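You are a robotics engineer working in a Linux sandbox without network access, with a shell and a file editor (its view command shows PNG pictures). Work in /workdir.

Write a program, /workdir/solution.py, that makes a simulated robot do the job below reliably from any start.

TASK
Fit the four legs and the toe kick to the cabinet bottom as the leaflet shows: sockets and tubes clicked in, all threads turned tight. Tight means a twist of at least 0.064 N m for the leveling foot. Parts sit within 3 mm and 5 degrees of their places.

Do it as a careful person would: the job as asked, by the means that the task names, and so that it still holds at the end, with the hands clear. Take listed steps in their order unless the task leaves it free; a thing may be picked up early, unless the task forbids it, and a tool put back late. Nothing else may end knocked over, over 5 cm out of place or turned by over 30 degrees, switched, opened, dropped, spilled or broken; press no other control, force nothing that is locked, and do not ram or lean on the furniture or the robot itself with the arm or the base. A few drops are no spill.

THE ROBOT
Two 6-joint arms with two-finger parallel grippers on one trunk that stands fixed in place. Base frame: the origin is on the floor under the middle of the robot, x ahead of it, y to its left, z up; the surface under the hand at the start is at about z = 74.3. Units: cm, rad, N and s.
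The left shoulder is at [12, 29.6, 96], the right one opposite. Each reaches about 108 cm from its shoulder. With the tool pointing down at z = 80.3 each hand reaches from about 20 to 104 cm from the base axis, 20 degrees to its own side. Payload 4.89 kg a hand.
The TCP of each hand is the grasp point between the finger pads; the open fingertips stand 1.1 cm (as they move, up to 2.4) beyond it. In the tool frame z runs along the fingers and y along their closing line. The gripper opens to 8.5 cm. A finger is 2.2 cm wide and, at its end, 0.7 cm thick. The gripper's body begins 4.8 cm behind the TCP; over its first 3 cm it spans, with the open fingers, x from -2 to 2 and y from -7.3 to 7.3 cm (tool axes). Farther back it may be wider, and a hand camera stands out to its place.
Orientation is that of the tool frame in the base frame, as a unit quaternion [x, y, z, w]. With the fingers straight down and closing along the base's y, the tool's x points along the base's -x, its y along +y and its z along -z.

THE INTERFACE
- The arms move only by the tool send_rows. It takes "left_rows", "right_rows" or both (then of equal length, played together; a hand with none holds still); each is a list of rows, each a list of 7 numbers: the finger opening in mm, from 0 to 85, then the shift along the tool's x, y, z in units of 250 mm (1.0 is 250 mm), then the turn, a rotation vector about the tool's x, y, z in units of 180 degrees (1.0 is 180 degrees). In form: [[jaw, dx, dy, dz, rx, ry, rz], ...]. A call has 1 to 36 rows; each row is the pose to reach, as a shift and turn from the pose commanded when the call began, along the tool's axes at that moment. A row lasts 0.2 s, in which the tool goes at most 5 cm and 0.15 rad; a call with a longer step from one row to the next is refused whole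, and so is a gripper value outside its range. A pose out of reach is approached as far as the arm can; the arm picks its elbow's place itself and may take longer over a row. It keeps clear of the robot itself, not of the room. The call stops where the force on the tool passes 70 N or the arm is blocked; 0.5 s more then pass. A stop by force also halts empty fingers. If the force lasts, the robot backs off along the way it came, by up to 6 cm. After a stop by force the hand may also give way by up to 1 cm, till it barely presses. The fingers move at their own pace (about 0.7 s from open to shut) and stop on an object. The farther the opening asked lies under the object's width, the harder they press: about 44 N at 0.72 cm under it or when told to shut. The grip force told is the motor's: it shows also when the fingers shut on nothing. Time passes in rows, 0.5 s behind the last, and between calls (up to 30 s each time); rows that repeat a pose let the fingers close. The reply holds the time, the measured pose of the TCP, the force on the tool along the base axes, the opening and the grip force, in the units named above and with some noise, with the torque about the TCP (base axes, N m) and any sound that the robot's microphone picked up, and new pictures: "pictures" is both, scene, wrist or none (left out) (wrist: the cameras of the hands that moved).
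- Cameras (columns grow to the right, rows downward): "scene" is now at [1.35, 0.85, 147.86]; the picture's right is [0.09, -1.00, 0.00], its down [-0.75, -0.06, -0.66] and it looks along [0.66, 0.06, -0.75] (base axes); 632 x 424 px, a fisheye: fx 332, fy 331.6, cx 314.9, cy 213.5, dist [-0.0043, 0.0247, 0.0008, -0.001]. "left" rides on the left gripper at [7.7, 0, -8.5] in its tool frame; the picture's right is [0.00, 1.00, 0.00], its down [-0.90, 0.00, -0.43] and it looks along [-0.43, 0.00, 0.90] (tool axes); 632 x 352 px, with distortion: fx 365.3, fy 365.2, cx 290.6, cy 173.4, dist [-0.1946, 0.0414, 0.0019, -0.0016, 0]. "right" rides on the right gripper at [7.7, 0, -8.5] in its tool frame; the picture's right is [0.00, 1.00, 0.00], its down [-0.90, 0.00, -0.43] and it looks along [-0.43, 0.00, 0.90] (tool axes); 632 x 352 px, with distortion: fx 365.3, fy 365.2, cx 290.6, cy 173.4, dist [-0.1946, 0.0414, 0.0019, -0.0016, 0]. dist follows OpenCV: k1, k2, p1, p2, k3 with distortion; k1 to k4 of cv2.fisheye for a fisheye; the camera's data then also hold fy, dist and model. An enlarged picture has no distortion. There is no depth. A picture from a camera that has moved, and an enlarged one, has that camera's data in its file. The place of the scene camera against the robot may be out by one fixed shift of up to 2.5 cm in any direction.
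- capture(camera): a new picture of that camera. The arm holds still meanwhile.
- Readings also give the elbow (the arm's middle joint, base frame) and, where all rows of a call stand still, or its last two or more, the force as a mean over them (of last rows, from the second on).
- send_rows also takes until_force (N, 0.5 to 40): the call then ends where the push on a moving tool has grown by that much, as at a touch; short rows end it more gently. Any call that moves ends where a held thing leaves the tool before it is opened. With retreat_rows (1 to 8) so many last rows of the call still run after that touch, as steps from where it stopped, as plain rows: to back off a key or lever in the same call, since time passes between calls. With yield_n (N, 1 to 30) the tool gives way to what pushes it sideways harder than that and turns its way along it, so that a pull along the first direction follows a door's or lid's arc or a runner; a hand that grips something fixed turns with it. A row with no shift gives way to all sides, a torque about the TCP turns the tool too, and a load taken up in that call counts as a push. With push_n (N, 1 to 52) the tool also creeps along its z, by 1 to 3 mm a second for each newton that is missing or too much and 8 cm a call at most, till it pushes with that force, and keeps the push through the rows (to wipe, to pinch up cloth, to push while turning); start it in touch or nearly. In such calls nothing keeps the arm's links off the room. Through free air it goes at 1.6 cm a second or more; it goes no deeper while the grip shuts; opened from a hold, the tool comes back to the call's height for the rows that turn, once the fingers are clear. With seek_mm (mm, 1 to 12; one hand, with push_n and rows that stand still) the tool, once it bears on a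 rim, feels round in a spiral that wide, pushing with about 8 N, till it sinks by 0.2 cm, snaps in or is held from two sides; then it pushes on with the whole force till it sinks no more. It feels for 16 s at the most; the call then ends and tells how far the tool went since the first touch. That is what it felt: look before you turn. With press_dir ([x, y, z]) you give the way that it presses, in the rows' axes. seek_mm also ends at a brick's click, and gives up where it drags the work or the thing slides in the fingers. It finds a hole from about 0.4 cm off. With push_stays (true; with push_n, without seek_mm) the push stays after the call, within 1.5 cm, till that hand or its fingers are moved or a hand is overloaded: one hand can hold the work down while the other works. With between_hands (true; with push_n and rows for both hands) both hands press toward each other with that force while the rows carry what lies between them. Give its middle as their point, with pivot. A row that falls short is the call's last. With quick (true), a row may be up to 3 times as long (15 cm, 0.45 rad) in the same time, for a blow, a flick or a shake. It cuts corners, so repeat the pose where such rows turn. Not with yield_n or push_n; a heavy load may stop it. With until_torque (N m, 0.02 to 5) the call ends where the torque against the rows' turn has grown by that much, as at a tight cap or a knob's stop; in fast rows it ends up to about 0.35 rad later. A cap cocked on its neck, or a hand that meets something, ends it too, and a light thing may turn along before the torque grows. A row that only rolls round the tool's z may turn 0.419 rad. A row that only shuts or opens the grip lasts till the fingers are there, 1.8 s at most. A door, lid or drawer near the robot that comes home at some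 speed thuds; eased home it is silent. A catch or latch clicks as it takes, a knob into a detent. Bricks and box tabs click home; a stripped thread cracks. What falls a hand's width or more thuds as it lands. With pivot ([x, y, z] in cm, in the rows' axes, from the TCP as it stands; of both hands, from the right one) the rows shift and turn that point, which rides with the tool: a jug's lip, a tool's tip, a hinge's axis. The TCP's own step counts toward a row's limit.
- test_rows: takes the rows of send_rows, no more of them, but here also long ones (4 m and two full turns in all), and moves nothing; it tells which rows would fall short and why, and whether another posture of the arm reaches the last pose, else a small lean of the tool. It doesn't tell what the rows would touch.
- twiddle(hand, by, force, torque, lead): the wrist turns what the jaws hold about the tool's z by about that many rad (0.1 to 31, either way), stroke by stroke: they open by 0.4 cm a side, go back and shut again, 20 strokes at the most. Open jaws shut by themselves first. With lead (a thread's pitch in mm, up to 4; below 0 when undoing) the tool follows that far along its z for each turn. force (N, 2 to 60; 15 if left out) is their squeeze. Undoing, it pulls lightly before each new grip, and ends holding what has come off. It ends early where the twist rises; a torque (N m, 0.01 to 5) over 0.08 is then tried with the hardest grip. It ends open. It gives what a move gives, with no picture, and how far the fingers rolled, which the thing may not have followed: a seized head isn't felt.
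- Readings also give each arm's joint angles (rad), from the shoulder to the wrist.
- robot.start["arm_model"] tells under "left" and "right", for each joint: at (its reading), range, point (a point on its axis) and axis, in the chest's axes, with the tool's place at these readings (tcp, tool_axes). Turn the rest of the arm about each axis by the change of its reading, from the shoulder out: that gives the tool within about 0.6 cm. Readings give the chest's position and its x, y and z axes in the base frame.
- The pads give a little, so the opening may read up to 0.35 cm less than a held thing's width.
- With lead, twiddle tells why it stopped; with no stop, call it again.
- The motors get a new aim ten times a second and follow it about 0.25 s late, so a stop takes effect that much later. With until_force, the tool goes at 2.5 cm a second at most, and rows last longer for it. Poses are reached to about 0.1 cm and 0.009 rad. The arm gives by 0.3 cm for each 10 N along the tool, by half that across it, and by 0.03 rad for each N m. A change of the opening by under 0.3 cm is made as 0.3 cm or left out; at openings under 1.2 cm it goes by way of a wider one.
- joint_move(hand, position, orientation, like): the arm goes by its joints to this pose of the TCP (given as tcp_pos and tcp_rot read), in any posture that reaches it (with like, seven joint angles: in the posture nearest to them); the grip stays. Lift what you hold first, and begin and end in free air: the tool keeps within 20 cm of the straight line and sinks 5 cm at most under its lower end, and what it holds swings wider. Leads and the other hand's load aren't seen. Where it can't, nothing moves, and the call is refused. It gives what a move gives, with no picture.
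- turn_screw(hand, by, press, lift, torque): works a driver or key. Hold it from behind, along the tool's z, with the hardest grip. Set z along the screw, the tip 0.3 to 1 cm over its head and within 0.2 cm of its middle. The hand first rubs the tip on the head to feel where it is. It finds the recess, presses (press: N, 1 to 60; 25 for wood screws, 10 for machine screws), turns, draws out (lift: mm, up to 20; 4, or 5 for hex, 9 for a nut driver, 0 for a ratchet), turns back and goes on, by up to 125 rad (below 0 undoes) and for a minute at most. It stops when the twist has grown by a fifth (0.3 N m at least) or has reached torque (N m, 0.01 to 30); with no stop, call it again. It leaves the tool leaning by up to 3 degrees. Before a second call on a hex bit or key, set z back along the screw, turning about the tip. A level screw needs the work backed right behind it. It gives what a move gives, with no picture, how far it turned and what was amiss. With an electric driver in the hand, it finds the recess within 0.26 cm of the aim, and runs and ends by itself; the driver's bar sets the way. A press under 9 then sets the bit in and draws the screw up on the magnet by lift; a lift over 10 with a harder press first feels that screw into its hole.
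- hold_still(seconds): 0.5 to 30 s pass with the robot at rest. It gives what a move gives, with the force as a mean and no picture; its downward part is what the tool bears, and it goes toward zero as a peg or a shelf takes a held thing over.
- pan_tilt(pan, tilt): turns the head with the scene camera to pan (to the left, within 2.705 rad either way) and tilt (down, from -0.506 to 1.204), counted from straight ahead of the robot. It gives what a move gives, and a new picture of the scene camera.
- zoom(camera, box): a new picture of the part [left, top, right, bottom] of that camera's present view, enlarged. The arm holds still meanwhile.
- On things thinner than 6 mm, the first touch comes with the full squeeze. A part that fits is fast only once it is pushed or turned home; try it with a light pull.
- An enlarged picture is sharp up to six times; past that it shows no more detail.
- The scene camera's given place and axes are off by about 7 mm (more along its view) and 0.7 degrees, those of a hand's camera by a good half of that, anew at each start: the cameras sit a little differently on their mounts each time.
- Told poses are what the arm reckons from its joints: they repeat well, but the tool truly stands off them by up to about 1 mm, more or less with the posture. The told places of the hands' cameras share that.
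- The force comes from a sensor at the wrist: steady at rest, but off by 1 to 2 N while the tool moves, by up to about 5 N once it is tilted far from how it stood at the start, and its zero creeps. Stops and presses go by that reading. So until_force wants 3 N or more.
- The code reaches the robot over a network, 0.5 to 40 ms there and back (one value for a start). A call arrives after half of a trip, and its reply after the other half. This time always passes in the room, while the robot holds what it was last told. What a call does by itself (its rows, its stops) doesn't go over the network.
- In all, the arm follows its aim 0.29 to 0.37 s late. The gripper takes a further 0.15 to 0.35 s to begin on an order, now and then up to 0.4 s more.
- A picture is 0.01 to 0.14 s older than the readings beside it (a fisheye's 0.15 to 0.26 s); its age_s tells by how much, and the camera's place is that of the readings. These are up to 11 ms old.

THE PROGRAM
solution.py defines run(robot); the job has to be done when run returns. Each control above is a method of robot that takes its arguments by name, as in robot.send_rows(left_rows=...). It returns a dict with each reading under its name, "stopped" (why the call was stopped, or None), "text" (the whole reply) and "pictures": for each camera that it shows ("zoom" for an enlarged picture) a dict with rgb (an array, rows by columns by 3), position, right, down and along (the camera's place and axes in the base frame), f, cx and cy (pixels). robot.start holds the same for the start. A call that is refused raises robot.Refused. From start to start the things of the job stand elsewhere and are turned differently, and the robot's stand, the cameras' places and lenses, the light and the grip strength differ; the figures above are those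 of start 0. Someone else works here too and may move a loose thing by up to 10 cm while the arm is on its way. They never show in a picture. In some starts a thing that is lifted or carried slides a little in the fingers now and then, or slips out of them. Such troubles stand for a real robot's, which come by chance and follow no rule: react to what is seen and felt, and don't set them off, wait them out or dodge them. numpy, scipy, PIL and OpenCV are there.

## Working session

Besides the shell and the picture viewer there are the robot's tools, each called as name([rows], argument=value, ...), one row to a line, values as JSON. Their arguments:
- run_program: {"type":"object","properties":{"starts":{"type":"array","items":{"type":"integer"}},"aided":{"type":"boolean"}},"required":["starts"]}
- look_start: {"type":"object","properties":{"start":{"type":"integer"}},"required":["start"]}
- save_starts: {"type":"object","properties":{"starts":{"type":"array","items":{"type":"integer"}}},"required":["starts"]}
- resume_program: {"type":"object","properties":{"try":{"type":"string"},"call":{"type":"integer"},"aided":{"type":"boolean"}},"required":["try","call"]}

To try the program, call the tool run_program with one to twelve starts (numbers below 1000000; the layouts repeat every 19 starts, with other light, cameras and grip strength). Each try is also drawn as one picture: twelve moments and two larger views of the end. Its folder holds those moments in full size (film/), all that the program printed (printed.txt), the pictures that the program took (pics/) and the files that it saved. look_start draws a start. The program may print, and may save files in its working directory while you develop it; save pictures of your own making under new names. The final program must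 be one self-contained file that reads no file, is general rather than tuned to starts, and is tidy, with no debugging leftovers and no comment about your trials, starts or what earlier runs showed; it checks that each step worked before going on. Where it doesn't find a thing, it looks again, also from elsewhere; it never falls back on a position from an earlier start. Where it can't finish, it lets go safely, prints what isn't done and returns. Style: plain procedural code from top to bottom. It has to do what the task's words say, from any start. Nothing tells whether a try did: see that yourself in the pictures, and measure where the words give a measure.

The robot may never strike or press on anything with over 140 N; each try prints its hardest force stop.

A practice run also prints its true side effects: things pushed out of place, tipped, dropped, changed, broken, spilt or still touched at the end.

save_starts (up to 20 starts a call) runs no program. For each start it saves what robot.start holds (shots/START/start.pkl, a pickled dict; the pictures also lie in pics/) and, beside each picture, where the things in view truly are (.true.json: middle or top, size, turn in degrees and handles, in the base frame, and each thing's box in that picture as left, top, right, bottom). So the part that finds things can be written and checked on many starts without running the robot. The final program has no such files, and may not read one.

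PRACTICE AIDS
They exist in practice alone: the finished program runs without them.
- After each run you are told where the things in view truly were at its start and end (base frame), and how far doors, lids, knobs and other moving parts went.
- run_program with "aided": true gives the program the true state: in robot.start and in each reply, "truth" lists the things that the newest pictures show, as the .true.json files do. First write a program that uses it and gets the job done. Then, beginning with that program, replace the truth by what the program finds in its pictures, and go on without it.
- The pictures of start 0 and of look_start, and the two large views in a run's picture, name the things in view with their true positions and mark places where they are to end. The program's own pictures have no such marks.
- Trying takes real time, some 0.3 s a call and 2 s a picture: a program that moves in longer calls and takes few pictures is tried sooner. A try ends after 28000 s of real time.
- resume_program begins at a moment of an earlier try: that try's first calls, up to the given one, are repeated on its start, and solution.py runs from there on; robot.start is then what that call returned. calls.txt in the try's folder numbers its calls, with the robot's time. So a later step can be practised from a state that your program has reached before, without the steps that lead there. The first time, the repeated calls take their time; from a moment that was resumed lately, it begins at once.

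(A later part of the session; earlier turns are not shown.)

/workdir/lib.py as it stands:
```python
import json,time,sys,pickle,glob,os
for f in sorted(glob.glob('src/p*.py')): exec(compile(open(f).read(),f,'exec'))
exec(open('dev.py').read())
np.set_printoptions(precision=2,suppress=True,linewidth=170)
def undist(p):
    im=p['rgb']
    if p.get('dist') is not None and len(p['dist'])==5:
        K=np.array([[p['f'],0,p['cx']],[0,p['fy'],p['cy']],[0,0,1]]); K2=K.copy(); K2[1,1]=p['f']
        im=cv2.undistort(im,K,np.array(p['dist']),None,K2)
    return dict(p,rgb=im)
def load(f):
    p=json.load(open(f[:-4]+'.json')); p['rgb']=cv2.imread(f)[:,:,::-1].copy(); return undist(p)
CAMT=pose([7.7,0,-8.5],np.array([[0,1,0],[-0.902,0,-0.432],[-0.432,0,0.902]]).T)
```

```bash
cd /workdir && cat src/p4.py
```

```text
# ---------------------------------------------------------------- moving

def command(name, **arguments):
    try:
        reply = getattr(state["robot"], name)(**arguments)
    except state["robot"].Refused as refusal:
        raise Failed(f"{name} was refused: {refusal}") from None
    if "left_tcp_pos" in reply:
        state["reading"] = reply
    state["snapped"] |= "snap" in reply["text"]
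    return reply


def reading(hand, name):
    return state["reading"][f"{hand}_{name}"]


def tool(hand):
    return pose(reading(hand, "tcp_pos"), Rotation.from_quat(reading(hand, "tcp_rot")).as_matrix())


def held_by(hand):
    held = state["held"]
    return held if held and held["hand"] == hand else None


def send(hand, start, path, **options):
    """One call of rows through poses, with a check that what the hand held is still there."""
    steps = inverse(start) @ np.array(path)
    rows = np.c_[np.full(len(path), 10 * state["opening"][hand]), steps[:, :3, 3] / 25, rotation_vector(steps[:, :3, :3]) / PI]
    reply = command("send_rows", **{f"{hand}_rows": rows.tolist()}, **options)
    held = held_by(hand)
    if held and ("left the tool" in reply["text"] or reading(hand, "width") < 0.7 * held["width"] - 0.2):
        command("hold_still", seconds=1.5)
        held["width"] = reading(hand, "width")
        state["held"] = held if held["width"] > 0.25 else None
        raise Failed(f"the {held['kind']} slipped from the grip")
    return reply


def stand(hand, rows, **options):
    send(hand, np.eye(4), [np.eye(4)] * rows, **options)


def set_fingers(hand, opening):
    state["opening"][hand] = min(opening, 8.5)
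    stand(hand, 2)


def steps_between(start, goal, stride):
    shift, turning = goal[:3, 3] - start[:3, 3], rotation_vector(start[:3, :3].T @ goal[:3, :3])
    count = max(1, math.ceil(length(shift) / stride), math.ceil(length(turning) / 0.145))
    shares = np.arange(1, count + 1)[:, None] / count
    return list(pose(start[:3, 3] + shares * shift, start[:3, :3] @ Rotation.from_rotvec(shares * turning).as_matrix()))


def move(hand, *goals, stride=4.8, **options):
    """Go through poses in straight lines, as far as the arm reaches; tells why it was stopped, if it was."""
    path = [tool(hand)]
    for goal in goals + goals[-1:]:
        path += steps_between(path[-1], goal, stride)
    for first in range(0, len(path) - 1, 20):
        reply = send(hand, path[first], path[first + 1:first + 21], **options)
        if reply["stopped"] or "out of reach" in reply["text"]:
            break
    return reply["stopped"]


def miss(hand, goal):
    return gap_between(goal, tool(hand))


def go(hand, *goals, within=1.0, stride=4.8):
    """Move through free air, and go on from where the arm ended till it is within a tolerance."""
    for _ in range(4):
        stopped = move(hand, *goals, stride=stride)
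        if stopped:
            raise Failed(f"the {hand} arm was stopped: {stopped}")
        if miss(hand, goals[-1]) < within:
            return
        goals = goals[miss(hand, np.array(goals)).argmin() + 1:] or goals[-1:]
    if miss(hand, goals[-1]) > within + 0.3:
        raise Failed(f"the {hand} arm fell short")


def lift(hand, height, **options):
    """Go straight up, or down if the height is negative; tells why the arm was stopped, if it was."""
    return move(hand, within_reach(hand, shifted(tool(hand), height * Z)), **options)


def load_of(hand):
    """Points of what the hand holds, in the tool frame, with room for the board to slide down."""
    held = held_by(hand)
    if not held:
        return np.zeros((0, 3))
    points = VERTICES[held["kind"]]
    return apply(held["pose"], points[::max(1, len(points) // 40) | 1]) + 3 * (held["kind"] == "board") * Z


def span_of(hand):
    return reading(hand, "width") if held_by(hand) else max(state["opening"][hand], reading(hand, "width"))


def in_free_air(hand, tools, prisms):
    return clearance(hand, tools, span_of(hand), prisms, state["table"], load_of(hand), headroom=4.5) > 1.8


def wrist_path(hand, start, goal):
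    """Poses along a straight line, with the joints of the wrist turning evenly."""
    first, last = arm_posture(hand, start)[0], arm_posture(hand, goal)[0]
    shift = goal[:3, 3] - start[:3, 3]
    count = max(1, math.ceil(abs(last - first).sum() / 0.14), math.ceil(length(shift) / 4))
    shares = np.linspace(0, 1, count + 1)[:, None]
    return within_reach(hand, pose(start[:3, 3] + shares * shift, wrist_rotation(first + shares * (last - first))))


def travel(hand, goal, within=1.0, stride=4.8):
    """Go up, over and down to a pose, no higher than it takes to pass everything."""
    for other in HANDS:
        if other != hand:
            park(other)
    state["parked"][hand] = False
    pass_over(hand, goal, within, stride)


def pass_over(hand, goal, within=1.0, stride=4.8):
    start, prisms = tool(hand), obstacles()
    for level in np.arange(min(start[2, 3], goal[2, 3]), 125, 1.5):
        path = wrist_path(hand, *(shifted(end, max(level - end[2, 3], 0) * Z) for end in (start, goal)))
        if in_free_air(hand, path, prisms).all():
            break
    rise, descent = (within_reach(hand, np.array(steps_between(end, shifted(end, (top - end[2, 3]) * Z), stride)))
                     for end, top in ((start, path[0, 2, 3]), (goal, path[-1, 2, 3])))
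    go(hand, *rise, *path, *descent[::-1], goal, within=within, stride=stride)


def parking_pose(hand):
    return pose([42, SIDE[hand] * 42, 118], DOWN)


def park(hand):
    if not state["parked"][hand]:
        pass_over(hand, parking_pose(hand), within=3)
        state["parked"][hand] = True


def downward(hand):
    return (-tool(hand)[2, :3]).tolist()


def ease_off(hand):
    """Rise till the hand hardly presses any more."""
    for _ in range(3):
        push = reading(hand, "ft_force")[2]
        if push > 7:
            lift(hand, 0.03 * push)


# ---------------------------------------------------------------- looking

def hand_picture(hand):
    view = command("capture", camera=hand)["pictures"][hand]
    lens, ideal = (np.array([[view["f"], 0, view["cx"]], [0, fy, view["cy"]], [0, 0, 1]]) for fy in (view["fy"], view["f"]))
    rgb = cv2.undistort(view["rgb"], lens, np.array(view["dist"]), None, ideal)
    picture = make_picture(dict(view, rgb=rgb), hand, state["mount"][hand])
    return hide(picture, finger_pieces(reading(hand, "width")), tool(hand), 0.25)


def turn_head(point):
    tilt = math.atan2(state["head"]["position"][2] - point[2], length(point[:2]))
    state["head"] = command("pan_tilt", pan=math.atan2(point[1], point[0]), tilt=min(tilt, 1.2))["pictures"]["scene"]


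def scene_picture(point, radius):
    """An enlarged picture of the surroundings of a point."""
    view = state["head"]
    local = apply(inverse(camera_pose(view) @ state["mount"]["scene"]), point)
    pixel = [view["cx"], view["cy"]] + view["f"] * math.atan2(length(local[:2]), local[2]) * unit(local[:2])
    size = np.array(view["rgb"].shape[1::-1])
    half = min(view["f"] * math.atan2(radius, length(local)), size[1] / 2 - 1)
    pixel = pixel.clip(half, size - half)
    zoomed = command("zoom", camera="scene", box=[*(pixel - half).tolist(), *(pixel + half).tolist()])["pictures"]["zoom"]
    return make_picture(zoomed, "scene", state["mount"]["scene"])


def aiming(point, rotations, distance, aside=0.0):
    """Tool poses whose camera has a point at a distance, in the middle or some way aside."""
    offset = CAMERA_PLACE + np.multiply.outer(distance, CAMERA_AXIS) + np.multiply.outer(aside, Y)
    return pose(point - np.einsum("...ij,...j->...i", rotations, offset), rotations)


def viewpoint(hand, targets, distance, like=None, asides=(0,), without=(None, None)):
    """The best pose from which the hand's camera sees some points, and its cost."""
    heading, tilt, farther, aside = (values.ravel() for values in np.meshgrid(
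        circle_angles(24), np.arange(-0.3, 0.8, 0.15), (0, 3, 7, 12), asides))
    tools = aiming(targets.mean(0), tool_rotation(heading, tilt), distance + farther, aside)
    costs = strain(hand, tools, 1) + 0.12 * farther + 3 * tilt ** 2
    if like is not None:
        costs += 0.5 * abs(arm_posture(hand, tools)[0] - arm_posture(hand, like)[0]).sum(-1)
    order = np.argsort(costs)[:300]
    tools, costs = tools[order], costs[order]
    costs += 12 * blocked(tools[:, :3, 3] + tools[:, :3, :3] @ CAMERA_PLACE, targets, obstacles(*without))
    costs[~in_free_air(hand, tools, obstacles())] = np.inf
    return tools[costs.argmin()], costs.min()


def look(hand, targets, distance, **preferences):
    goal, cost = viewpoint(hand, targets, distance, **preferences)
    if not np.isfinite(cost):
        raise Failed(f"the {hand} camera can't be brought to see the place")
    if not held_by(hand):
        state["opening"][hand] = 8.5
    travel(hand, goal)
    return hand_picture(hand)


def around(point, radius):
    return point + cylinder(radius, 0, sides=6)


def assembly_outlines():
    """What can be seen of the panel with the parts fitted so far."""
    free = [hole for index, hole in enumerate(HOLES) if ("socket", LEGS[index // 4]) not in state["fitted"]]
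    bores = [cylinder(1.33, 3.33 + SEATED["socket"], at=leg) for leg in LEGS
             if ("socket", leg) in state["fitted"] and ("tube", leg) not in state["fitted"]]
    groups = [([cylinder(0.4, 0, at=hole, sides=12) for hole in free] + bores, DIM, Z),
              (fitted_pieces(("socket", "tube")), DARK, None), (fitted_pieces(("foot",)), PALE, None)]
    return OUTLINES["panel"][:1] + [group for group in groups if group[0]]


def measure_panel(picture, leg):
    """Follow the panel, which slides a little on its mat when parts are pushed in."""
    picture = hide(picture, fitted_pieces(("clip",)), state["panel"], 0.1)
    panel, share = fit(assembly_outlines(), state["panel"], [picture], [1, 1, 0.01, 1e-4, 1e-4, 0.03],
                       apply(state["panel"], [*leg, 0]), 0.9)
    if share < 0.3:
        raise Failed("the panel is not where it was")
    state["panel"] = pose(panel[:3, 3], turn(Z, yaw_of(panel)))


def in_plain_sight(picture, part):
    eye, middle = picture["pose"][:3, 3], middle_of(part["kind"], part["pose"])
    return share_in_sight(picture, part["kind"], part["pose"]) > 0.85 and blocked(eye, around(middle, 1.5), obstacles(part)) == 0


def note_parts(picture):
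    """Bring the list of loose parts up to date with a picture."""
    picture = hide(picture, fitted_pieces(), state["panel"], 0.3)
    if state["board"] is not None:
        picture = hide(picture, BRACKETS, state["board"], 0.3)
    found, kept = find_parts(picture), []
    for part in found:
        near = depth_of(picture, part["pose"][:3, 3]) < 34
        part["seen by"] = picture["camera"] if near and part["sight"] > 0.8 else None
    for old in state["loose"]:
        old["seen by"] = None
        twins = [part for part in found if length(middle_of(part["kind"], part["pose"]) - middle_of(old["kind"], old["pose"])) < 3]
        for twin in twins:
            twin["failures"] = old["failures"]
        if twins and all(part["sight"] < 0.8 for part in twins):
            found = [part for part in found if all(part is not twin for twin in twins)]
            kept.append(old)
        elif not twins and not in_plain_sight(picture, old):
            kept.append(old)
    state["loose"] = kept + found


def survey():
    """Look over the whole table with the scene camera."""
    for hand in HANDS:
        park(hand)
    pictures = [scene_picture(state["panel"][:3, 3] + [3, side, 0], 34) for side in (-36, 36, 0)]
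    panel = find_flat(pictures[2], "panel", assembly_outlines(), state["panel"][2, 3], state["panel"][:3, 3], 13)
    if panel is not None and abs(wrapped(yaw_of(panel) - yaw_of(state["panel"]))) < PI / 2:
        state["panel"] = pose(panel[:3, 3], turn(Z, yaw_of(panel)))
    holder = board = None
    for picture, side in zip(pictures, (-30, 30)):
        place = state["panel"][:3, 3] + [0, side, 0]
        if holder is None:
            holder = find_flat(picture, "holder", OUTLINES["holder"], state["table"] + HOLDER_HEIGHT, place, 22)
        if board is None and not (state["held"] and state["held"]["kind"] == "board"):
            board = find_board(picture, place, 22, state["table"] + 0.5)
    if holder is not None:
        state["holder"] = holder
    if board is not None:
        state["board"] = state["stand"] = board
    for picture in pictures:
        note_parts(picture)


def search(kind):
    """Look for a part from the head, then with the hands into the places that it can't see."""
    def missing():
        return all(part["kind"] != kind for part in state["loose"])

    places = [] if state["board"] is None else [apply(state["board"], [9, y, 1]) for y in (-7, 7)]
    places += [apply(state["panel"], [x, y, 0]) for y in (0, -25, 25, -48, 48) for x in (-8, 14, 30)]
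    for place in places:
        if not missing():
            return
        cost, hand = min((viewpoint(hand, around(place, 4), 30)[1], hand) for hand in HANDS)
        if cost < 15:
            note_parts(look(hand, around(place, 4), 30))
    if missing():
        survey()
    if missing():
        raise Failed(f"no {kind} is to be found")


def calibrate_hand(hand):
    """Find how a hand's camera sits on its mount, and with it the panel's pose."""
    middle = apply(state["panel"], [2, 0, 0])
    outward = unit((middle - ARM_BASE[hand]) * (X + Y))
    bearing, pictures = math.atan2(outward[1], outward[0]), []
    for heading, tilt, aside in ((-1.3, 0, 0), (-0.3, 0.35, -8), (0.3, 0.35, 8), (0, -0.1, 0), (1.3, 0, 0)):
        travel(hand, within_reach(hand, aiming(middle, tool_rotation(bearing + heading, tilt), 33, aside)), within=3)
        pictures.append(hand_picture(hand))
    state["mount"][hand], panel = calibrate(pictures, state["panel"], [5, 5, 0.3, 0.1], [0.4] * 3 + [0.012] * 3)
    return panel


def prepare():
    """Find the panel, calibrate the cameras on its holes and take stock of the table."""
    state["head"] = state["reading"]["pictures"]["scene"]
    for hand in HANDS:
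        go(hand, parking_pose(hand), within=3)
    level = state["table"] + PANEL_HEIGHT
    for ahead in ([70, 0], [60, 35], [60, -35]):
        turn_head(np.append(ahead, level))
        rough = find_flat(scene_picture(np.append(ahead, level), 55), "panel", OUTLINES["panel"][:1], level, ahead, 30, rise=2)
        if rough is not None:
            turn_head(rough[:3, 3])
            close_up = scene_picture(rough[:3, 3], 22)
            state["panel"] = find_flat(close_up, "panel", OUTLINES["panel"], level, rough[:3, 3], 6, rise=2)
            if state["panel"] is not None:
                break
    else:
        raise Failed("the panel is not to be found")
    state["panel"][2, 3] = level
    state["room"] = state["panel"]
    overview = scene_picture(state["panel"][:3, 3] + 12 * X, 75)
    state["walls"] = find_walls(overview)
    first, second = (calibrate_hand(hand) for hand in HANDS)
    state["panel"] = pose((first[:3, 3] + second[:3, 3]) / 2, turn(Z, yaw_of(first) + wrapped(yaw_of(second) - yaw_of(first)) / 2))
    state["room"], state["table"] = state["panel"], state["panel"][2, 3] - PANEL_HEIGHT
    state["mount"]["scene"], _ = calibrate([close_up], state["panel"], [0.01, 0.01, 0.01, 1e-4], [2] * 3 + [0.015] * 3)
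    state["walls"] = find_walls(dict(overview, pose=overview["told"] @ state["mount"]["scene"]))
    survey()
```

```bash
cd /workdir && cat src/p5.py src/p6.py src/p7.py
```

```text
# ---------------------------------------------------------------- taking and holding

def choose(kind, leg):
    """The plan for the part of a kind that is easiest to fit, or for a part that is in the way of all."""
    search(kind)

    def effort(plan):
        part = plan["part"]
        x, y, _ = apply(inverse(state["panel"]), part["pose"][:3, 3])
        on_or_behind_panel = x > -15 and abs(y) < 16
        doubt = 3 * part["failures"] + 4 * max(0.7 - part["score"], 0)
        return plan["cost"] + doubt - 2 * (part["seen by"] == plan.get("hand", "")) - 5 * on_or_behind_panel

    wanted = [part for part in state["loose"] if part["kind"] == kind]
    plans = [plan_for(part, leg) for part in wanted]
    if all("grasp" not in plan for plan in plans):
        plans += [dict(staged_plan(other, leg, HOLDS[other["kind"]][0], LAYINGS[other["kind"]][0]), part=other)
                  for other in state["loose"] if other["kind"] != kind
                  and any(length(other["pose"][:3, 3] - part["pose"][:3, 3]) < 12 for part in wanted)]
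    return min(plans, key=effort)


def forget(part):
    state["loose"] = [dict(other, **{"seen by": None}) for other in state["loose"] if other is not part]


def inspect(hand, part, like):
    """Look at a part from near by, from up to three places; forget it if it is never seen."""
    targets = around(middle_of(part["kind"], part["pose"]), 2)
    for distance, aside in ((19, 0), (24, -6), (24, 6)):
        note_parts(look(hand, targets, distance, like=like, asides=(aside,), without=(part, None)))
        if all(other is not part for other in state["loose"]):
            return
    forget(part)


def pick(hand, kind, frame, grasp, opening, width):
    """Take hold of a thing from above."""
    goal = frame @ grasp
    state["opening"][hand] = opening
    travel(hand, backed_off(goal, 3.5), within=0.12)
    state["failed grasps"].append(goal)
    move(hand, goal, stride=0.5, until_force=7)
    if miss(hand, goal) > 0.45:
        raise Failed(f"the fingers met something on the way to the {kind}")
    set_fingers(hand, 0)
    if abs(reading(hand, "width") - width + 0.1) > 0.45:
        set_fingers(hand, opening)
        raise Failed(f"the fingers missed the {kind}")
    state["failed grasps"].pop()
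    off = inverse(tool(hand)) @ goal
    along_pads = pose(off[:3, 3] * (X + Z), turn(Y, rotation_vector(off[:3, :3])[1]))
    state["held"] = {"hand": hand, "kind": kind, "width": width, "pose": along_pads @ inverse(grasp)}


def let_go(hand, rise=4):
    held, state["held"] = state["held"], None
    set_fingers(hand, held["width"] + 1.6)
    if rise:
        lift(hand, rise)


def measure_held(picture):
    """Fit the held part's pose in the fingers to a picture; a slight swing is put down to noise."""
    held = state["held"]
    kind, place = held["kind"], tool(held["hand"])
    frame = place @ held["pose"]
    closing, axis = place[:3, 1], frame[:3, 2]
    axes = np.array([closing, unit(np.cross(axis, closing)), axis]).T
    pivot = apply(place, (fingertip(held["width"]) - 1) * Z)

    def fitted(swing, slide, search, swing_spread=0.1):
        start = shifted(turned(frame, turn(closing, swing), pivot), axes[:, 1:] @ slide)
        result, share = fit(OUTLINES[kind], start, [picture], [0.04, 0.3, 0.3, swing_spread, 0.004, 0.15], pivot, search, axes)
        return share - 0.1 * abs(swing) - 0.04 * length(np.array(slide)), result

    share, best = fitted(0, (0, 0), 0.4)
    if share < 0.75:
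        tries = [fitted(swing, slide, 0.6) for swing in (0, -0.25, 0.25, -0.5, 0.5) for slide in ((0, 0), (0, -0.8), (0.8, 0), (-0.8, 0))]
        share, best = max(tries + [(share + 0.05, best)], key=lambda result: result[0])
    if share < 0.35:
        raise Failed(f"the {kind} doesn't sit in the fingers as it should")
    if length(best[:3, 2] - axis) < 0.07:
        best = fitted(0, (best[:3, 3] - frame[:3, 3]) @ axes[:, 1:], 0.3, 0.005)[1]
    held["pose"] = inverse(place) @ best
    return hide(picture, SHAPE[kind], best)


def lay_down(hand, *choices):
    """Lay the held part at the most convenient pose of the first set of poses that has one."""
    held = state["held"]
    kind = held["kind"]
    try:
        measure_held(hand_picture(hand))
        margin = 1.0
    except Failed:
        margin = 4.0
    grasps_now = spins(kind) @ inverse(held["pose"])
    for places in choices:
        costs = staging_costs(hand, kind, places, grasps_now, held["width"])
        costs += 5 * abs((places[:, None] @ grasps_now)[..., 2, 1])
        if np.isfinite(costs.min()):
            break
    else:
        raise Failed(f"there is no room to lay the {kind} down")
    place, grasp = np.unravel_index(costs.argmin(), costs.shape)
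    goal = places[place] @ grasps_now[grasp]
    travel(hand, shifted(goal, margin * Z), within=0.15)
    lift(hand, -margin - 0.4, stride=0.15, until_force=3.5)
    frame = tool(hand) @ held["pose"]
    let_go(hand)
    state["loose"].append({"kind": kind, "pose": frame, "score": 1, "sight": 1, "seen by": None, "failures": 0})


def fetch(kind, leg):
    """Take up a part in such a way that it can be fitted to a leg."""
    for _ in range(14):
        plan = choose(kind, leg)
        part = plan["part"]
        hand = plan.get("hand") or nearest_hand(part["pose"][:3, 3])
        if not part["seen by"] or (part["seen by"] != hand and part["failures"] < 1):
            part["failures"] += 0.3
            inspect(hand, part, part["pose"] @ plan["grasp"] if "grasp" in plan else None)
            continue
        if "grasp" not in plan:
            raise Failed(f"the {kind} lies where no hand can take it")
        part["seen by"], part["failures"] = None, part["failures"] + 1
        pick(hand, part["kind"], part["pose"], plan["grasp"], plan["opening"], plan["width"])
        forget(part)
        if plan["stage"] is None:
            return hand
        lift(hand, 5)
        lay_down(hand, plan["stage"][None])
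    raise Failed(f"no {kind} could be taken up")


# ---------------------------------------------------------------- fitting

def best_seating(hand, kind, leg):
    """The hand's pose when the part that it holds is seated."""
    held = state["held"]
    tools = seat_choices(kind, leg) @ inverse(held["pose"])
    costs = seat_costs(hand, kind, leg, tools, held["width"])
    costs += 0.1 * abs(arm_posture(hand, tools)[0] - arm_posture(hand, tool(hand))[0]).sum(-1)
    if not np.isfinite(costs.min()):
        raise Failed(f"the {kind} can't be brought to its seat as it is held")
    return tools[costs.argmin()]


def enter(hand, kind, leg):
    """Look at part and seat, then lower the part till it is in; gives the hand's pose for the end."""
    depth = MOUTH[kind] - SEATED[kind]
    for twist, asides in ((0, (-5, 5)), (0.035, (-7,)), (-0.035, (7,))):
        mouth = seat(kind, leg, MOUTH[kind])[:3, 3]
        picture = look(hand, around(mouth, 2), 21, like=best_seating(hand, kind, leg), asides=asides, without=(None, leg))
        measure_panel(measure_held(picture), leg)
        goal = turned(best_seating(hand, kind, leg), turn(Z, twist * (kind == "socket")), mouth)

        def sunk():
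            return goal[2, 3] + depth - tool(hand)[2, 3]

        travel(hand, shifted(goal, (depth + 0.6) * Z), within=0.06)
        move(hand, shifted(goal, (depth - FREE_WAY[kind] - 0.2) * Z), stride=0.12, until_force=7)
        if sunk() < 0.55 * FREE_WAY[kind]:
            stand(hand, 3, push_n=6 if kind == "foot" else 10, seek_mm=4, press_dir=downward(hand))
        if sunk() > 0.55 * FREE_WAY[kind]:
            return goal
        lift(hand, 1.5)
    raise Failed(f"the {kind} didn't find its way in")


def click_in(hand, kind, leg):
    state["snapped"] = False
    goal = enter(hand, kind, leg)
    for force in (12, 25, 38, 51):
        if not state["snapped"]:
            stand(hand, 5, push_n=force, press_dir=downward(hand))
    ease_off(hand)
    home = state["snapped"] or (tool(hand)[2, 3] - goal[2, 3] < 0.15 and lift(hand, 1, stride=0.1, until_force=5))
    if not home:
        raise Failed(f"the {kind} didn't click in")
    let_go(hand)


def slide_on(hand, kind, leg):
    goal = enter(hand, kind, leg)
    for seeks_left in (3, 2, 1, 0):
        if tool(hand)[2, 3] - goal[2, 3] > 0.3:
            lift(hand, goal[2, 3] - 0.3 - tool(hand)[2, 3], stride=0.4, until_force=6)
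        if tool(hand)[2, 3] - goal[2, 3] < 0.6:
            break
        if not seeks_left:
            raise Failed("the clip stuck on the tube")
        stand(hand, 3, push_n=10, seek_mm=3, press_dir=downward(hand))
    ease_off(hand)
    let_go(hand)


def foot_top(leg):
    return apply(state["panel"] @ state["fitted"]["foot", leg], FOOT_HEIGHT * Z)


def turning_pose(hand, top):
    """The most upright pose in which the hand can swing about a foot whose top is at a point."""
    outward = unit((top - ARM_BASE[hand]) * (X + Y))
    for lean in np.arange(0, 0.4, 0.01):
        rotation = tool_rotation(math.atan2(outward[1], outward[0]), lean)
        goal = pose(top + rotation[:, 2] * (2.1 - fingertip(5.05)), rotation)
        if all(arm_posture(hand, turned(goal, turn(Z, swing), top))[1] < LONGEST_STRETCH for swing in (-0.7, 0.7)):
            break
    return goal


def turn_leaning(hand, goal, top):
    """Turn a foot about its own axis with a leaning hand, stroke by stroke; tells whether the twist rose."""
    for stroke in range(18):
        path = [shifted(turned(goal, turn(Z, 0.7 - angle), top), -(1.4 * stroke + angle) * PITCH / (2 * PI) * Z)
                for angle in np.arange(29) * 0.05]
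        go(hand, *path[::-2], within=0.08)
        set_fingers(hand, 4.8)
        stopped = send(hand, path[0], path[1:], until_torque=0.09)["stopped"]
        set_fingers(hand, 6.4)
        if stopped:
            return "torque" in stopped
    return False


def turn_upright(hand, leg, undo_first):
    """Turn a foot with the wrist alone; tells whether the twist rose."""
    grasp = inverse(tool(hand)) @ pose(foot_top(leg) - FOOT_HEIGHT * Z)
    if undo_first and "come off" in command("twiddle", hand=hand, by=-2, torque=0.2, lead=-10 * PITCH)["text"]:
        del state["fitted"]["foot", leg]
        state["held"], state["opening"][hand] = {"hand": hand, "kind": "foot", "width": 5.05, "pose": grasp}, 0
        raise Failed("the foot had not caught its thread")
    replies = (command("twiddle", hand=hand, by=25, torque=0.11, lead=10 * PITCH) for _ in range(3))
    tight = any("rose to the torque" in reply["text"] for reply in replies)
    state["opening"][hand] = reading(hand, "width")
    return tight


def felt_height(hand, leg):
    """The height of a leg's top over the panel, by touch."""
    lift(hand, 3.5)
    set_fingers(hand, 2.6)
    start = tool(hand)
    way = seat("foot", leg, MOUTH["foot"] - 0.3)[:3, 3] - apply(start, fingertip(2.6) * Z)
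    move(hand, within_reach(hand, shifted(start, way * (X + Y))), shifted(start, way), stride=0.2, until_force=4)
    height = apply(tool(hand), np.vstack(finger_pieces(2.6)))[:, 2].min() - state["panel"][2, 3]
    lift(hand, 3)
    return height


def tighten(hand, leg):
    """Turn a foot that the open fingers are at till it is tight and all the way down."""
    for attempt in range(3):
        goal = turning_pose(hand, foot_top(leg))
        go(hand, *wrist_path(hand, tool(hand), goal), goal, within=0.08, stride=1)
        upright = length(goal[:2, 2]) < 0.025
        tight = turn_upright(hand, leg, attempt > 0) if upright else turn_leaning(hand, goal, foot_top(leg))
        height = felt_height(hand, leg) - FOOT_HEIGHT
        if tight and abs(height - SEATED["foot"]) < 0.3:
            return
        if height < SEATED["foot"] - 0.8:
            del state["fitted"]["foot", leg]
            raise Failed("the foot fell out of the tube")
        state["fitted"]["foot", leg] = pose([*leg, min(height, MOUTH["foot"])])
        set_fingers(hand, 6.7)
    raise Failed("the foot doesn't come tight")


def screw_in(hand, kind, leg):
    """Start the foot in its thread, then tighten it."""
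    enter(hand, kind, leg)
    start, foot = tool(hand), tool(hand) @ state["held"]["pose"]
    send(hand, start, [turned(start, turn(Z, -angle), foot[:3, 3]) for angle in np.arange(1, 8) * 0.14],
         push_n=4, press_dir=downward(hand))
    state["fitted"][kind, leg] = pose((inverse(state["panel"]) @ tool(hand) @ state["held"]["pose"])[:3, 3])
    let_go(hand, rise=0)
    tighten(hand, leg)


def tighten_again(leg):
    """Come back to a foot that stands in its leg but is not home."""
    hand = nearest_hand(foot_top(leg))
    measure_panel(look(hand, around(foot_top(leg), 2), 25, without=(None, leg)), leg)
    travel(hand, within_reach(hand, shifted(turning_pose(hand, foot_top(leg)), 3.5 * Z)))
    tighten(hand, leg)


# ---------------------------------------------------------------- the toe kick

def find_board(picture, point, radius, level):
    """The standing board, with its brackets on the side on which they are seen, or else the far one."""
    board = find_flat(picture, "board", OUTLINES["board"], level + 10, point, radius)
    if board is None:
        return None
    half_turn = pose(rotation=turn(Z, PI))
    if apply(inverse(board), picture["pose"][:3, 3])[0] < 0:
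        board = board @ half_turn
    light = colour_masks(picture)["light"]
    brackets, face = (light[silhouette(picture, pieces, board) > 0] for pieces in (BRACKETS, SHAPE["board"]))
    return board if len(brackets) and np.median(brackets) < 0.6 * np.median(face) else board @ half_turn


def measure_clip(hand, leg):
    """Look at a clip from the front; gives how far it is turned from its place."""
    head = apply(state["panel"], [leg[0] - 3, leg[1], 4])
    picture = look(hand, around(head, 1), 22, like=pose(head, tool_rotation(yaw_of(state["panel"]))), without=(None, leg))
    measure_panel(picture, leg)
    picture = hide(picture, [cylinder(1.7, 4.4, 9.4), cylinder(2.52, 9.5, 10.9)], seat("clip", leg, 0), 0.05)
    evidence = (2 * colour_masks(picture)["blue"] - 1) * ~picture["hidden"]
    turns = [seat("clip", leg) @ pose(rotation=turn(Z, angle)) for angle in circle_angles(72)]
    guess = max(turns, key=lambda frame: evidence[silhouette(picture, SHAPE["clip"], frame) > 0].sum())
    clip, share = fit(OUTLINES["clip"], guess, [picture], [0.05, 0.05, 0.2, 1e-3, 1e-3, 0.3], guess[:3, 3])
    if share < 0.5:
        raise Failed("a clip is not seen in its place")
    angle = yaw_of(inverse(state["panel"]) @ clip)
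    state["fitted"]["clip", leg] = pose([*leg, SEATED["clip"]], turn(Z, angle))
    return angle


def align_clip(hand, leg):
    """Turn a clip by its head till that points to the front."""
    for _ in range(4):
        angle = measure_clip(hand, leg)
        if abs(angle) < 0.1:
            return
        rotation = tool_rotation(0, 0.45)
        pinch = pose([-3.5, 0, 0.7] - rotation[:, 2] * fingertip(1.6), rotation)
        start, end = (seat("clip", leg) @ pose(rotation=turn(Z, yaw)) @ pinch for yaw in (angle, 0))
        state["opening"][hand] = 3.6
        travel(hand, start @ pose(-5 * Z), within=0.1)
        if not move(hand, start, stride=0.4, until_force=6):
            set_fingers(hand, 1.4)
            axis = seat("clip", leg)[:3, 3]
            move(hand, *(turned(start, turn(Z, -share * angle), axis) for share in np.linspace(0.1, 1, 10)), until_force=8)
            set_fingers(hand, 3.6)
        go(hand, tool(hand) @ pose(-5 * Z))
    raise Failed("a clip can't be turned to the front")


def board_seat(height=0.0, ahead=0.0, twist=0.0):
    return state["panel"] @ pose([FRONT_LEGS[0][0] - BOARD_AHEAD - ahead, 0, height], turn(Z, twist))


def take_board():
    if state["board"] is None:
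        raise Failed("the toe kick is not to be found")
    top = apply(state["board"], 10 * Z)
    hand = nearest_hand(top)
    picture = look(hand, around(top, 0.3) + Z, 28, like=pose(top, tool_rotation(wrapped(yaw_of(state["board"]), PI))))
    board = find_board(picture, top, 12, state["board"][2, 3])
    if board is None:
        raise Failed("the toe kick is not where it was")
    options = pose(7.6 * Z, tool_rotation(np.array([-PI / 2, PI / 2])))
    grasp = options[(strain(hand, board @ options, 5) + strain(hand, board_seat() @ options, 5)).argmin()]
    state["board"] = board
    pick(hand, "board", board, grasp, 4, 1.2)
    state["board"] = None
    lift(hand, 3, stride=1)
    return hand


def seen_board(picture, place):
    """The board's pose as a picture from the front shows it, within the plane of a pose near it."""
    top = apply(place, 10 * Z)
    fits = [fit(OUTLINES["board"], shifted(turned(place, turn(place[:3, 0], swing), top), -drop * Z), [picture],
                [0.01, 0.01, 1, 0.1, 1e-4, 1e-4], top, 0.6, place[:3, :3]) for swing in np.arange(-3, 4) * 0.06 for drop in range(5)]
    board, share = max(fits, key=lambda result: result[1] - 0.05 * board_gap(result[0], place))
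    if share < 0.35:
        raise Failed("the toe kick is not seen where it should be")
    shifts = np.arange(-50, 51) * 0.04
    ends = block([-0.6], (-14, 14), np.linspace(0.6, 9.4, 32)) + shifts[:, None, None] * Y
    inner, outer = (sample(np.log(picture["rgb"] + 10), project(picture, apply(board, ends + side * Y))) for side in (-0.12, 0.12))
    contrasts = length((inner - outer).reshape(len(shifts), 2, 4, 8, 3).mean(3)).mean(2) + 1e-3
    return board @ pose(shifts[(1 / contrasts).sum(1).argmin()] * Y)


def board_gap(first, second):
    """How far apart the brackets are in two poses of the board."""
    brackets = [[1, leg[1], 3.5] for leg in FRONT_LEGS]
    return length(apply(first, brackets) - apply(second, brackets)).max()


def hang_board(hand):
    """Lower the board's brackets over the clips' heads, aiming a little differently each time."""
    held = state["held"]
    grasped = held["pose"]
    travel(hand, board_seat(7, 2) @ inverse(grasped), stride=3)
    for ahead, twist in ((0.14, 0), (0.28, 0), (0, 0), (0.14, 0.012), (0.14, -0.012), (0.42, 0), (-0.14, 0)):
        seen = seen_board(scene_picture(board_seat(10)[:3, 3], 22), tool(hand) @ held["pose"])
        held["pose"] = inverse(tool(hand)) @ seen if board_gap(seen, tool(hand) @ grasped) > 0.35 else grasped
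        go(hand, board_seat(4, ahead, twist) @ inverse(held["pose"]), within=0.05, stride=0.6)
        lift(hand, -4.5, stride=0.2, until_force=6)
        height = (tool(hand) @ held["pose"])[2, 3] - state["panel"][2, 3]
        if height < 0.45:
            return
        lift(hand, 5 - height, stride=0.3, until_force=10)
    raise Failed("the toe kick doesn't slide onto the clips")


def stand_board(hand):
    """Put the board back in its stand."""
    travel(hand, shifted(state["stand"], 7 * Z) @ inverse(state["held"]["pose"]), within=0.1, stride=3)
    lift(hand, -7.5, stride=0.3, until_force=6)
    state["board"] = state["stand"]
    let_go(hand)


def fit_board():
    if state["board"] is not None and length(state["board"][:3, 3] - board_seat()[:3, 3]) < 5:
        stand_board(take_board())
    for leg in FRONT_LEGS:
        align_clip("right", leg)
    hand = take_board()
    hang_board(hand)
    let_go(hand, rise=6)
    state["board"] = board_seat()
    park(hand)
    picture = scene_picture(board_seat(5)[:3, 3], 22)
    measure_panel(hide(picture, SHAPE["board"], board_seat(), 0.5), (0, 0))
    if board_gap(seen_board(picture, board_seat()), board_seat()) > 0.42:
        raise Failed("the toe kick didn't stay in its place")


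# ---------------------------------------------------------------- the job

def put_aside(hand, kind):
    """Lay the held thing on a free spot; one that is stuck is left where it is."""
    frame = tool(hand) @ state["held"]["pose"]
    if lift(hand, max(state["panel"][2, 3] + 12 - bottom_of(kind, frame), 0.1), stride=0.5, until_force=15):
        let_go(hand)
    elif kind == "board":
        stand_board(hand)
    else:
        lay_down(hand, staging_places(kind, LAYINGS[kind][0]), staging_places(kind, -state["held"]["pose"][2, :3]))


def free_hands():
    """Put down what is held, and draw the hands up and out of the way."""
    if state["held"]:
        put_aside(state["held"]["hand"], state["held"]["kind"])
    for hand in HANDS:
        if not state["parked"][hand]:
            lift(hand, 4, stride=0.5, until_force=15)
            park(hand)


def persist(step, *arguments):
    """Do a step; after a mishap look at everything anew and try it again."""
    for attempt in range(6):
        try:
            if attempt:
                free_hands()
                survey()
            return step(*arguments)
        except Failed as trouble:
            print(f"Trouble: {trouble}")
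    raise Failed("a step failed six times")


def install(kind, leg, fitting):
    if (kind, leg) in state["fitted"]:
        tighten_again(leg)
    else:
        fitting(fetch(kind, leg), kind, leg)
    state["fitted"][kind, leg] = pose([*leg, SEATED[kind]])


def finish():
    """Clear the hands away; a thing that can't be put aside is lowered where it is."""
    for _ in range(3):
        try:
            return free_hands()
        except Failed as trouble:
            print(f"Trouble: {trouble}")
    if state["held"]:
        hand = state["held"]["hand"]
        lift(hand, state["table"] - tool(hand)[2, 3], stride=0.5, until_force=5)
        let_go(hand, rise=20)


def run(robot):
    state.update(robot=robot, reading=robot.start, snapped=False, held=None,
                 opening={hand: 8.5 for hand in HANDS}, parked={hand: True for hand in HANDS},
                 mount={camera: np.eye(4) for camera in HANDS + ("scene",)}, table=74.0,
                 room=None, panel=None, holder=None, board=None, stand=None, walls=[], loose=[], fitted={})
    state["failed grasps"] = []
    steps = [(kind, install, kind, leg, fitting) for kind, legs, fitting in (
        ("socket", LEGS, click_in), ("tube", LEGS, click_in), ("clip", FRONT_LEGS, slide_on), ("foot", LEGS, screw_in))
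        for leg in legs] + [("toe kick", fit_board)]
    try:
        prepare()
        while steps:
            persist(*steps[0][1:])
            steps.pop(0)
        print("The legs and the toe kick are fitted.")
    except Failed as trouble:
        print(f"Giving up, since {trouble}. Not done: {', '.join(step[0] for step in steps)}.")
    finish()
```

```bash
cd /workdir && cat t23.py && cat devwrap.py && cat build.py && cat rep.py | head -60 && ls runs | tail -40
```

```text
exec(open('lib.py').read())
def build(rng):
    P=np.array([rng.choice([61.5,66.5,71.5,76.5,81.5]),rng.choice([-4,1,6,11,16]),76.1])
    state.clear(); state.update(table=74.,room=pose(P),panel=pose(P),holder=pose(P+[-7.6,-27.6,0.4]),loose=[],fitted={},held=None)
    state['failed grasps']=[]; state['board']=state['stand']=pose(P+[9.4,-32.5,-1.6])
    state['walls']=[apply(W,block((b,18),(-22.5,22.5),[t-2.1])) for W in [pose(P+[rng.uniform(21,28),rng.uniform(-10,6),0],turn(Z,rng.uniform(-.15,.15)))] for b,t in ((0,8),(1.7,15),(3.2,33))]+[
                    apply(pose(P+[32,43,0],turn(Z,rng.uniform(0,.2))),block((-1.5,20),(-13.5,13.5),[10]))]
    fixed=obstacles()
    for kind,n in (('socket',4),('tube',4),('clip',2),('foot',4)):
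        while n:
            c=np.array([rng.uniform(-20,24),rng.uniform(-1,53) if kind in('socket','tube') else rng.uniform(-53,-14),0])+P
            c[2]=74.5
            up=X if kind=='tube' else [Z,Z,Z,Z,Z,Z,Z,leaning(49),leaning(49),X][rng.integers(10)] if kind=='foot' else Z
            F=resting(kind,turn(Z,rng.uniform(0,7))@levelling(up),c,74)
            V=apply(F,VERTICES[kind]); V[:,2]=74.5
            if distance_to(fixed,V).min()<1.0 or distance_to(fixed,c[None])[0]<3.4: continue
            if any(length((middle_of(p['kind'],p['pose'])-c)[:2])<7 or distance_to(np.array([footprint(apply(p['pose'],VERTICES[p['kind']]))]),V).min()<1 for p in state['loose']): continue
            state['loose'].append({'kind':kind,'pose':F,'score':1,'failures':0,'seen by':None}); n-=1
def trial(n):
    build(np.random.default_rng(n)); s=''; t0=time.time()
    for kind,legs in (("socket", LEGS), ("tube", LEGS), ("clip", FRONT_LEGS),("foot", LEGS)):
        for leg in legs:
            while True:
                pl=choose(kind,leg); part=pl['part']
                where=str((middle_of(part['kind'],part['pose'])-state['panel'][:3,3])[:2].round().astype(int))+'t%d'%round(tilt_of(part['pose']))
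                if part['kind']==kind: break
                s+=' CLEAR:'+part['kind']+where; part['pose']=pl['stage']
            if 'grasp' not in pl:
                s+=' NONE:'+kind+where; pickle.dump((state,kind,leg),open(f'tmp/none{n}{kind}.pkl','wb'))
            elif pl['cost']>14 or pl['width']!=HOLDS[kind][0][0]: s+=' %s%s:%.0f/w%.1f'%(kind,where,pl['cost'],pl['width'])
            state['loose']=[p for p in state['loose'] if p is not part]
            state['fitted'][kind,leg]=pose([*leg,SEATED[kind]])
    print(n,state['panel'][:2,3],s,'%.0fs'%(time.time()-t0),flush=True)
if __name__=='__main__':
    for n in range(int(sys.argv[1]),int(sys.argv[2])): trial(n)


# ================================================================ development aids
import pickle, time, base64, traceback, zlib
np.set_printoptions(precision=2, suppress=True, linewidth=200)
DEV = {"calls": 0, "truth": [], "pics": 0, "log": open("dev.txt", "w"), "t0": time.process_time()}
NAMES = {'leg socket': 'socket', 'leg tube': 'tube', 'toe kick clip': 'clip', 'leveling foot': 'foot', 'toe kick board': 'board', 'cabinet bottom panel': 'panel'}

def log(*a):
    print("[%d t%.0f]" % (DEV["calls"], state["reading"]["time_s"]), *a, file=DEV["log"], flush=True)

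def print(*a, _print=print, **k):
    _print(*a, **k)
    if "file" not in k: log("PRINT", *a)

def snapshot_state():
    keep = {k: v for k, v in state.items() if k not in ("robot",)}
    keep["reading"] = {k: v for k, v in state["reading"].items() if k != "pictures"}
    keep["truth"] = DEV["truth"]
    keep["head"] = dict(state["head"], rgb=np.zeros(state["head"]["rgb"].shape, np.uint8))
    return keep

def save_state(tag):
    with open("states.pkl", "ab") as f:
        pickle.dump((DEV["calls"], tag, zlib.compress(pickle.dumps(snapshot_state()))), f)

def wrap(name, before=None, after=None):
    inner = globals()[name]
    def outer(*a, **k):
        if before: before(*a, **k)
        r = inner(*a, **k)
        if after: after(r, *a, **k)
        return r
    globals()[name] = outer

def after_command(r, name, **k):
    DEV["calls"] += 1
    if r.get("truth"): DEV["truth"] = r["truth"]
    extra = [l[:170] for l in r["text"].split("\n") if l and ("out of reach" in l or "short" in l or not l.startswith(("left", "right", "chest", "head pan", "time_s", "stops so far", "hardest press")))]
    opts = {x: (v if x != "press_dir" else "") for x, v in k.items() if not x.endswith("_rows")}
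    hand = k.get("hand") or ("left" if "left_rows" in k else "right")
    if name in ("send_rows", "twiddle") and (opts or extra or DEV.get("all")):
        log("   ", name, hand[0], opts, np.array(r[hand + "_tcp_pos"]), "F", r[hand + "_ft_force"], "T", r[hand + "_torque"], "w", r[hand + "_width"], [e.replace("; the commanded pose is now the measured one", "") for e in extra])
wrap("command", after=after_command)

def truth_error(kind, F):
    v = VERTICES[kind]; c = apply(F, (v.min(0) + v.max(0)) / 2 if kind != "panel" else [0, 0, -0.9])
    T = [t for t in DEV["truth"] if NAMES.get(t["name"]) == kind]
    tilt = math.degrees(math.acos(np.clip(F[2, 2], -1, 1)))
    if not T: return "%s tilt%.0f" % (c, tilt)
    t = min(T, key=lambda t: length(c - t["centre"]))
    return "%s err%s tilt%.0f/%s yaw%.1f/%s" % (c, c - t["centre"], tilt, t["tilt"], math.degrees(yaw_of(F)), t["yaw"])

def overlay(picture, items, tag):
    im = (255 * (picture["rgb"][:, :, ::-1].clip(0, 255) / 255.) ** 0.7).astype(np.uint8).copy()
    for outlines, F, text in items:
        for pieces, _, facing in outlines:
            if facing is not None and unit(picture["pose"][:3, 3] - F[:3, 3]) @ F[:3, :3] @ facing < 0.25: continue
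            for u in outline_samples(picture, pieces, F)[1]:
                cv2.circle(im, tuple(np.round(u * 8).astype(int)), 4, (0, 255, 0), -1, cv2.LINE_AA, 3)
        if text:
            u = project(picture, F[:3, 3]); cv2.putText(im, text, (int(u[0]) - 20, int(u[1])), 0, 0.45, (0, 255, 255), 1)
    cv2.imwrite("o%04d_%s.jpg" % (DEV["calls"], tag), im)

def after_find(found, picture):
    overlay(picture, [(OUTLINES[p["kind"]], p["pose"], "%.2f" % p["score"]) for p in found], "parts")
    for p in found:
        if picture["camera"] == "scene" or p["sight"] > 0.8: log("  saw", picture["camera"], p["kind"], "%.2f s%.2f" % (p["score"], p["sight"]), truth_error(p["kind"], p["pose"]))
wrap("find_parts", after=after_find)
wrap("note_parts", before=lambda p: save_state("note"))
wrap("choose", after=lambda plan, *a: log("plan", a, plan.get("hand"), "%.1f" % plan["cost"], "STAGE" if plan.get("stage") is not None else "", middle_of(a[0], plan["part"]["pose"]), plan["part"]["seen by"], "grasp tilt %.2f" % math.acos(np.clip(-plan["grasp"][2, 2], -1, 1)) if "grasp" in plan else ""))
wrap("pick", after=lambda r, hand, *a: log("picked", tool(hand)[:3, 3], "w", reading(hand, "width")))

def before_held(picture):
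    save_state("held"); DEV["prior"] = state["held"]["pose"]
def after_held(r, picture):
    h = state["held"]; F = tool(h["hand"]) @ h["pose"]; d = inverse(DEV["prior"]) @ h["pose"]
    log("held", h["kind"], "share %.2f" % share_on_edges(OUTLINES[h["kind"]], F, picture), "moved", d[:3, 3], (rotation_vector(d[:3, :3]) * 57.3).round(1), truth_error(h["kind"], F))
    DEV["held"] = (picture, OUTLINES[h["kind"]], F)
    overlay(picture, [(OUTLINES[h["kind"]], F, "")], "held")
wrap("measure_held", before_held, after_held)

def after_panel(r, picture, leg):
    log("panel share %.2f" % share_on_edges(assembly_outlines(), state["panel"], picture), "moved", state["panel"][:3, 3] - DEV["P"][:3, 3], "%.4f" % (yaw_of(state["panel"]) - yaw_of(DEV["P"])), truth_error("panel", state["panel"]))
    overlay(picture, [(assembly_outlines(), state["panel"], "")], "panel")
wrap("measure_panel", lambda p, leg: DEV.update(P=state["panel"]), after_panel)
wrap("calibrate", after=lambda r, *a: log("calibrated", r[0][:3, 3], rotation_vector(r[0][:3, :3]) * 100, truth_error("panel", r[1])))
wrap("prepare", after=lambda r: log("prepared: table %.2f" % state["table"], "holder", state["holder"] is not None, "board", state["board"] is not None, "walls", [(w[[0, 4]].mean(0)[:2].round().tolist(), round(w[:, 2].max())) for w in state["walls"]]))
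wrap("install", before=lambda kind, leg, *a: (save_state("install"), log("======== install", kind, leg, "cpu %.0f" % (time.process_time() - DEV["t0"]))))
wrap("enter", after=lambda goal, hand, *a: log("entered: off goal", tool(hand)[:3, 3] - goal[:3, 3]))
wrap("let_go", before=lambda hand, **k: log("let go at", (tool(hand) @ state["held"]["pose"])[:3, 3] - state["panel"][:3, 3]))

wrap("felt_height", after=lambda r, *a: log("felt height %.2f" % r))
wrap("measure_clip", after=lambda r, *a: log("clip angle %.3f" % r, truth_error("clip", seat("clip", a[1]) @ pose(rotation=turn(Z, r)))))
def after_seen(r, picture, place):
    d = inverse(place) @ r; log("board seen", d[:3, 3], "%.3f gap %.2f" % (rotation_vector(d[:3, :3])[0], board_gap(r, place)), truth_error("board", r))
wrap("seen_board", after=after_seen)
wrap("fit_board", before=lambda: (save_state("install"), log("======== board")))
wrap("survey", after=lambda r: log("survey", truth_error("panel", state["panel"]), "".join(sorted(p["kind"][0] for p in state["loose"]))))

RESUME = None
_run = run
def run(robot):
    try:
        if RESUME:
            global prepare, install
            real_install = install
            def prepare():
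                state.update(pickle.loads(zlib.decompress(base64.b64decode(RESUME))), reading=robot.start)
            def install(kind, leg, *a):
                if (kind, leg) not in state["fitted"]: real_install(kind, leg, *a)
        _run(robot)
    except BaseException:
        print(traceback.format_exc()[-900:])
    print("END calls", DEV["calls"], "time", state["reading"]["time_s"], "cpu %.0f" % (time.process_time() - DEV["t0"]), "fitted", len(state["fitted"]))
import sys,glob,pickle,base64
src=''.join(open(f).read() for f in sorted(glob.glob('src/p*.py')))
if sys.argv[1]!='final':
    src+=open('devwrap.py').read()
if sys.argv[1]=='resume':
    f=open(glob.glob('runs/'+sys.argv[2]+'/states.pkl')[0],'rb'); S=[]
    try:
        while True: S.append(pickle.load(f))
    except EOFError: pass
    s=[s for s in S if s[0]<=int(sys.argv[3]) and s[1]==(sys.argv[4] if len(sys.argv)>4 else 'install')][-1]
    print('resume at call',s[0],s[1])
    src=src.replace('RESUME = None','RESUME = %r'%base64.b64encode(s[2]).decode())
if len(sys.argv)>5 or sys.argv[1]=='extra': src+=open(sys.argv[-1]).read()
open('solution.py','w').write(src)
compile(src,'solution.py','exec')
exec(open('lib.py').read())
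import zlib,re
def states(run):
    f=open(f'runs/{run}/states.pkl','rb'); S=[]
    try:
        while True: S.append(pickle.load(f))
    except EOFError: pass
    return S
def restore(s):
    state.clear(); state.update(pickle.loads(zlib.decompress(s[2])))
def picture_at(run,n):
    calls=[int(l.split()[0]) for l in open(f'runs/{run}/calls.txt') if l.split()[-1] in ('capture','zoom','pan_tilt')]
    files=sorted((f for f in glob.glob(f'runs/{run}/pics/*.png') if '/000_' not in f),key=lambda f:int(f.split('/')[-1].split('_')[0]))
    f=dict(zip(calls[::-1],files[::-1]))[n]; cam=f.split('_')[-1][:-4]
    if cam=='zoom': return make_picture(load(f),'scene',state['mount']['scene'])
    return hide(make_picture(load(f),cam,state['mount'][cam]),finger_pieces(reading(cam,'width')),tool(cam),0.25)
def nearest_truth(kind,F):
    c=true_centre(kind,F) if kind!='panel' else apply(F,[0,0,-0.9])
    T=[t for t in state.get('truth',[]) if NAMES.get(t['name'])==kind]
    if not T: return c*np.nan,None
    t=min(T,key=lambda t:length(c-t['centre'])); return c-t['centre'],t
016_start17
016_start3
016_start4
016_start7
017_start0
019_start0
019_start10
019_start12
019_start13
019_start4
019_start6
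020_start11
020_start13
020_start14
020_start2
020_start5
020_start8
021_start1
021_start15
021_start16
021_start18
021_start26
021_start9
022_start26
023_start1
024_start26
025_start38
025_start39
025_start40
025_start41
025_start42
025_start43
025_start44
025_start45
025_start46
025_start47
025_start48
025_start49
026_start46
027_start46
```

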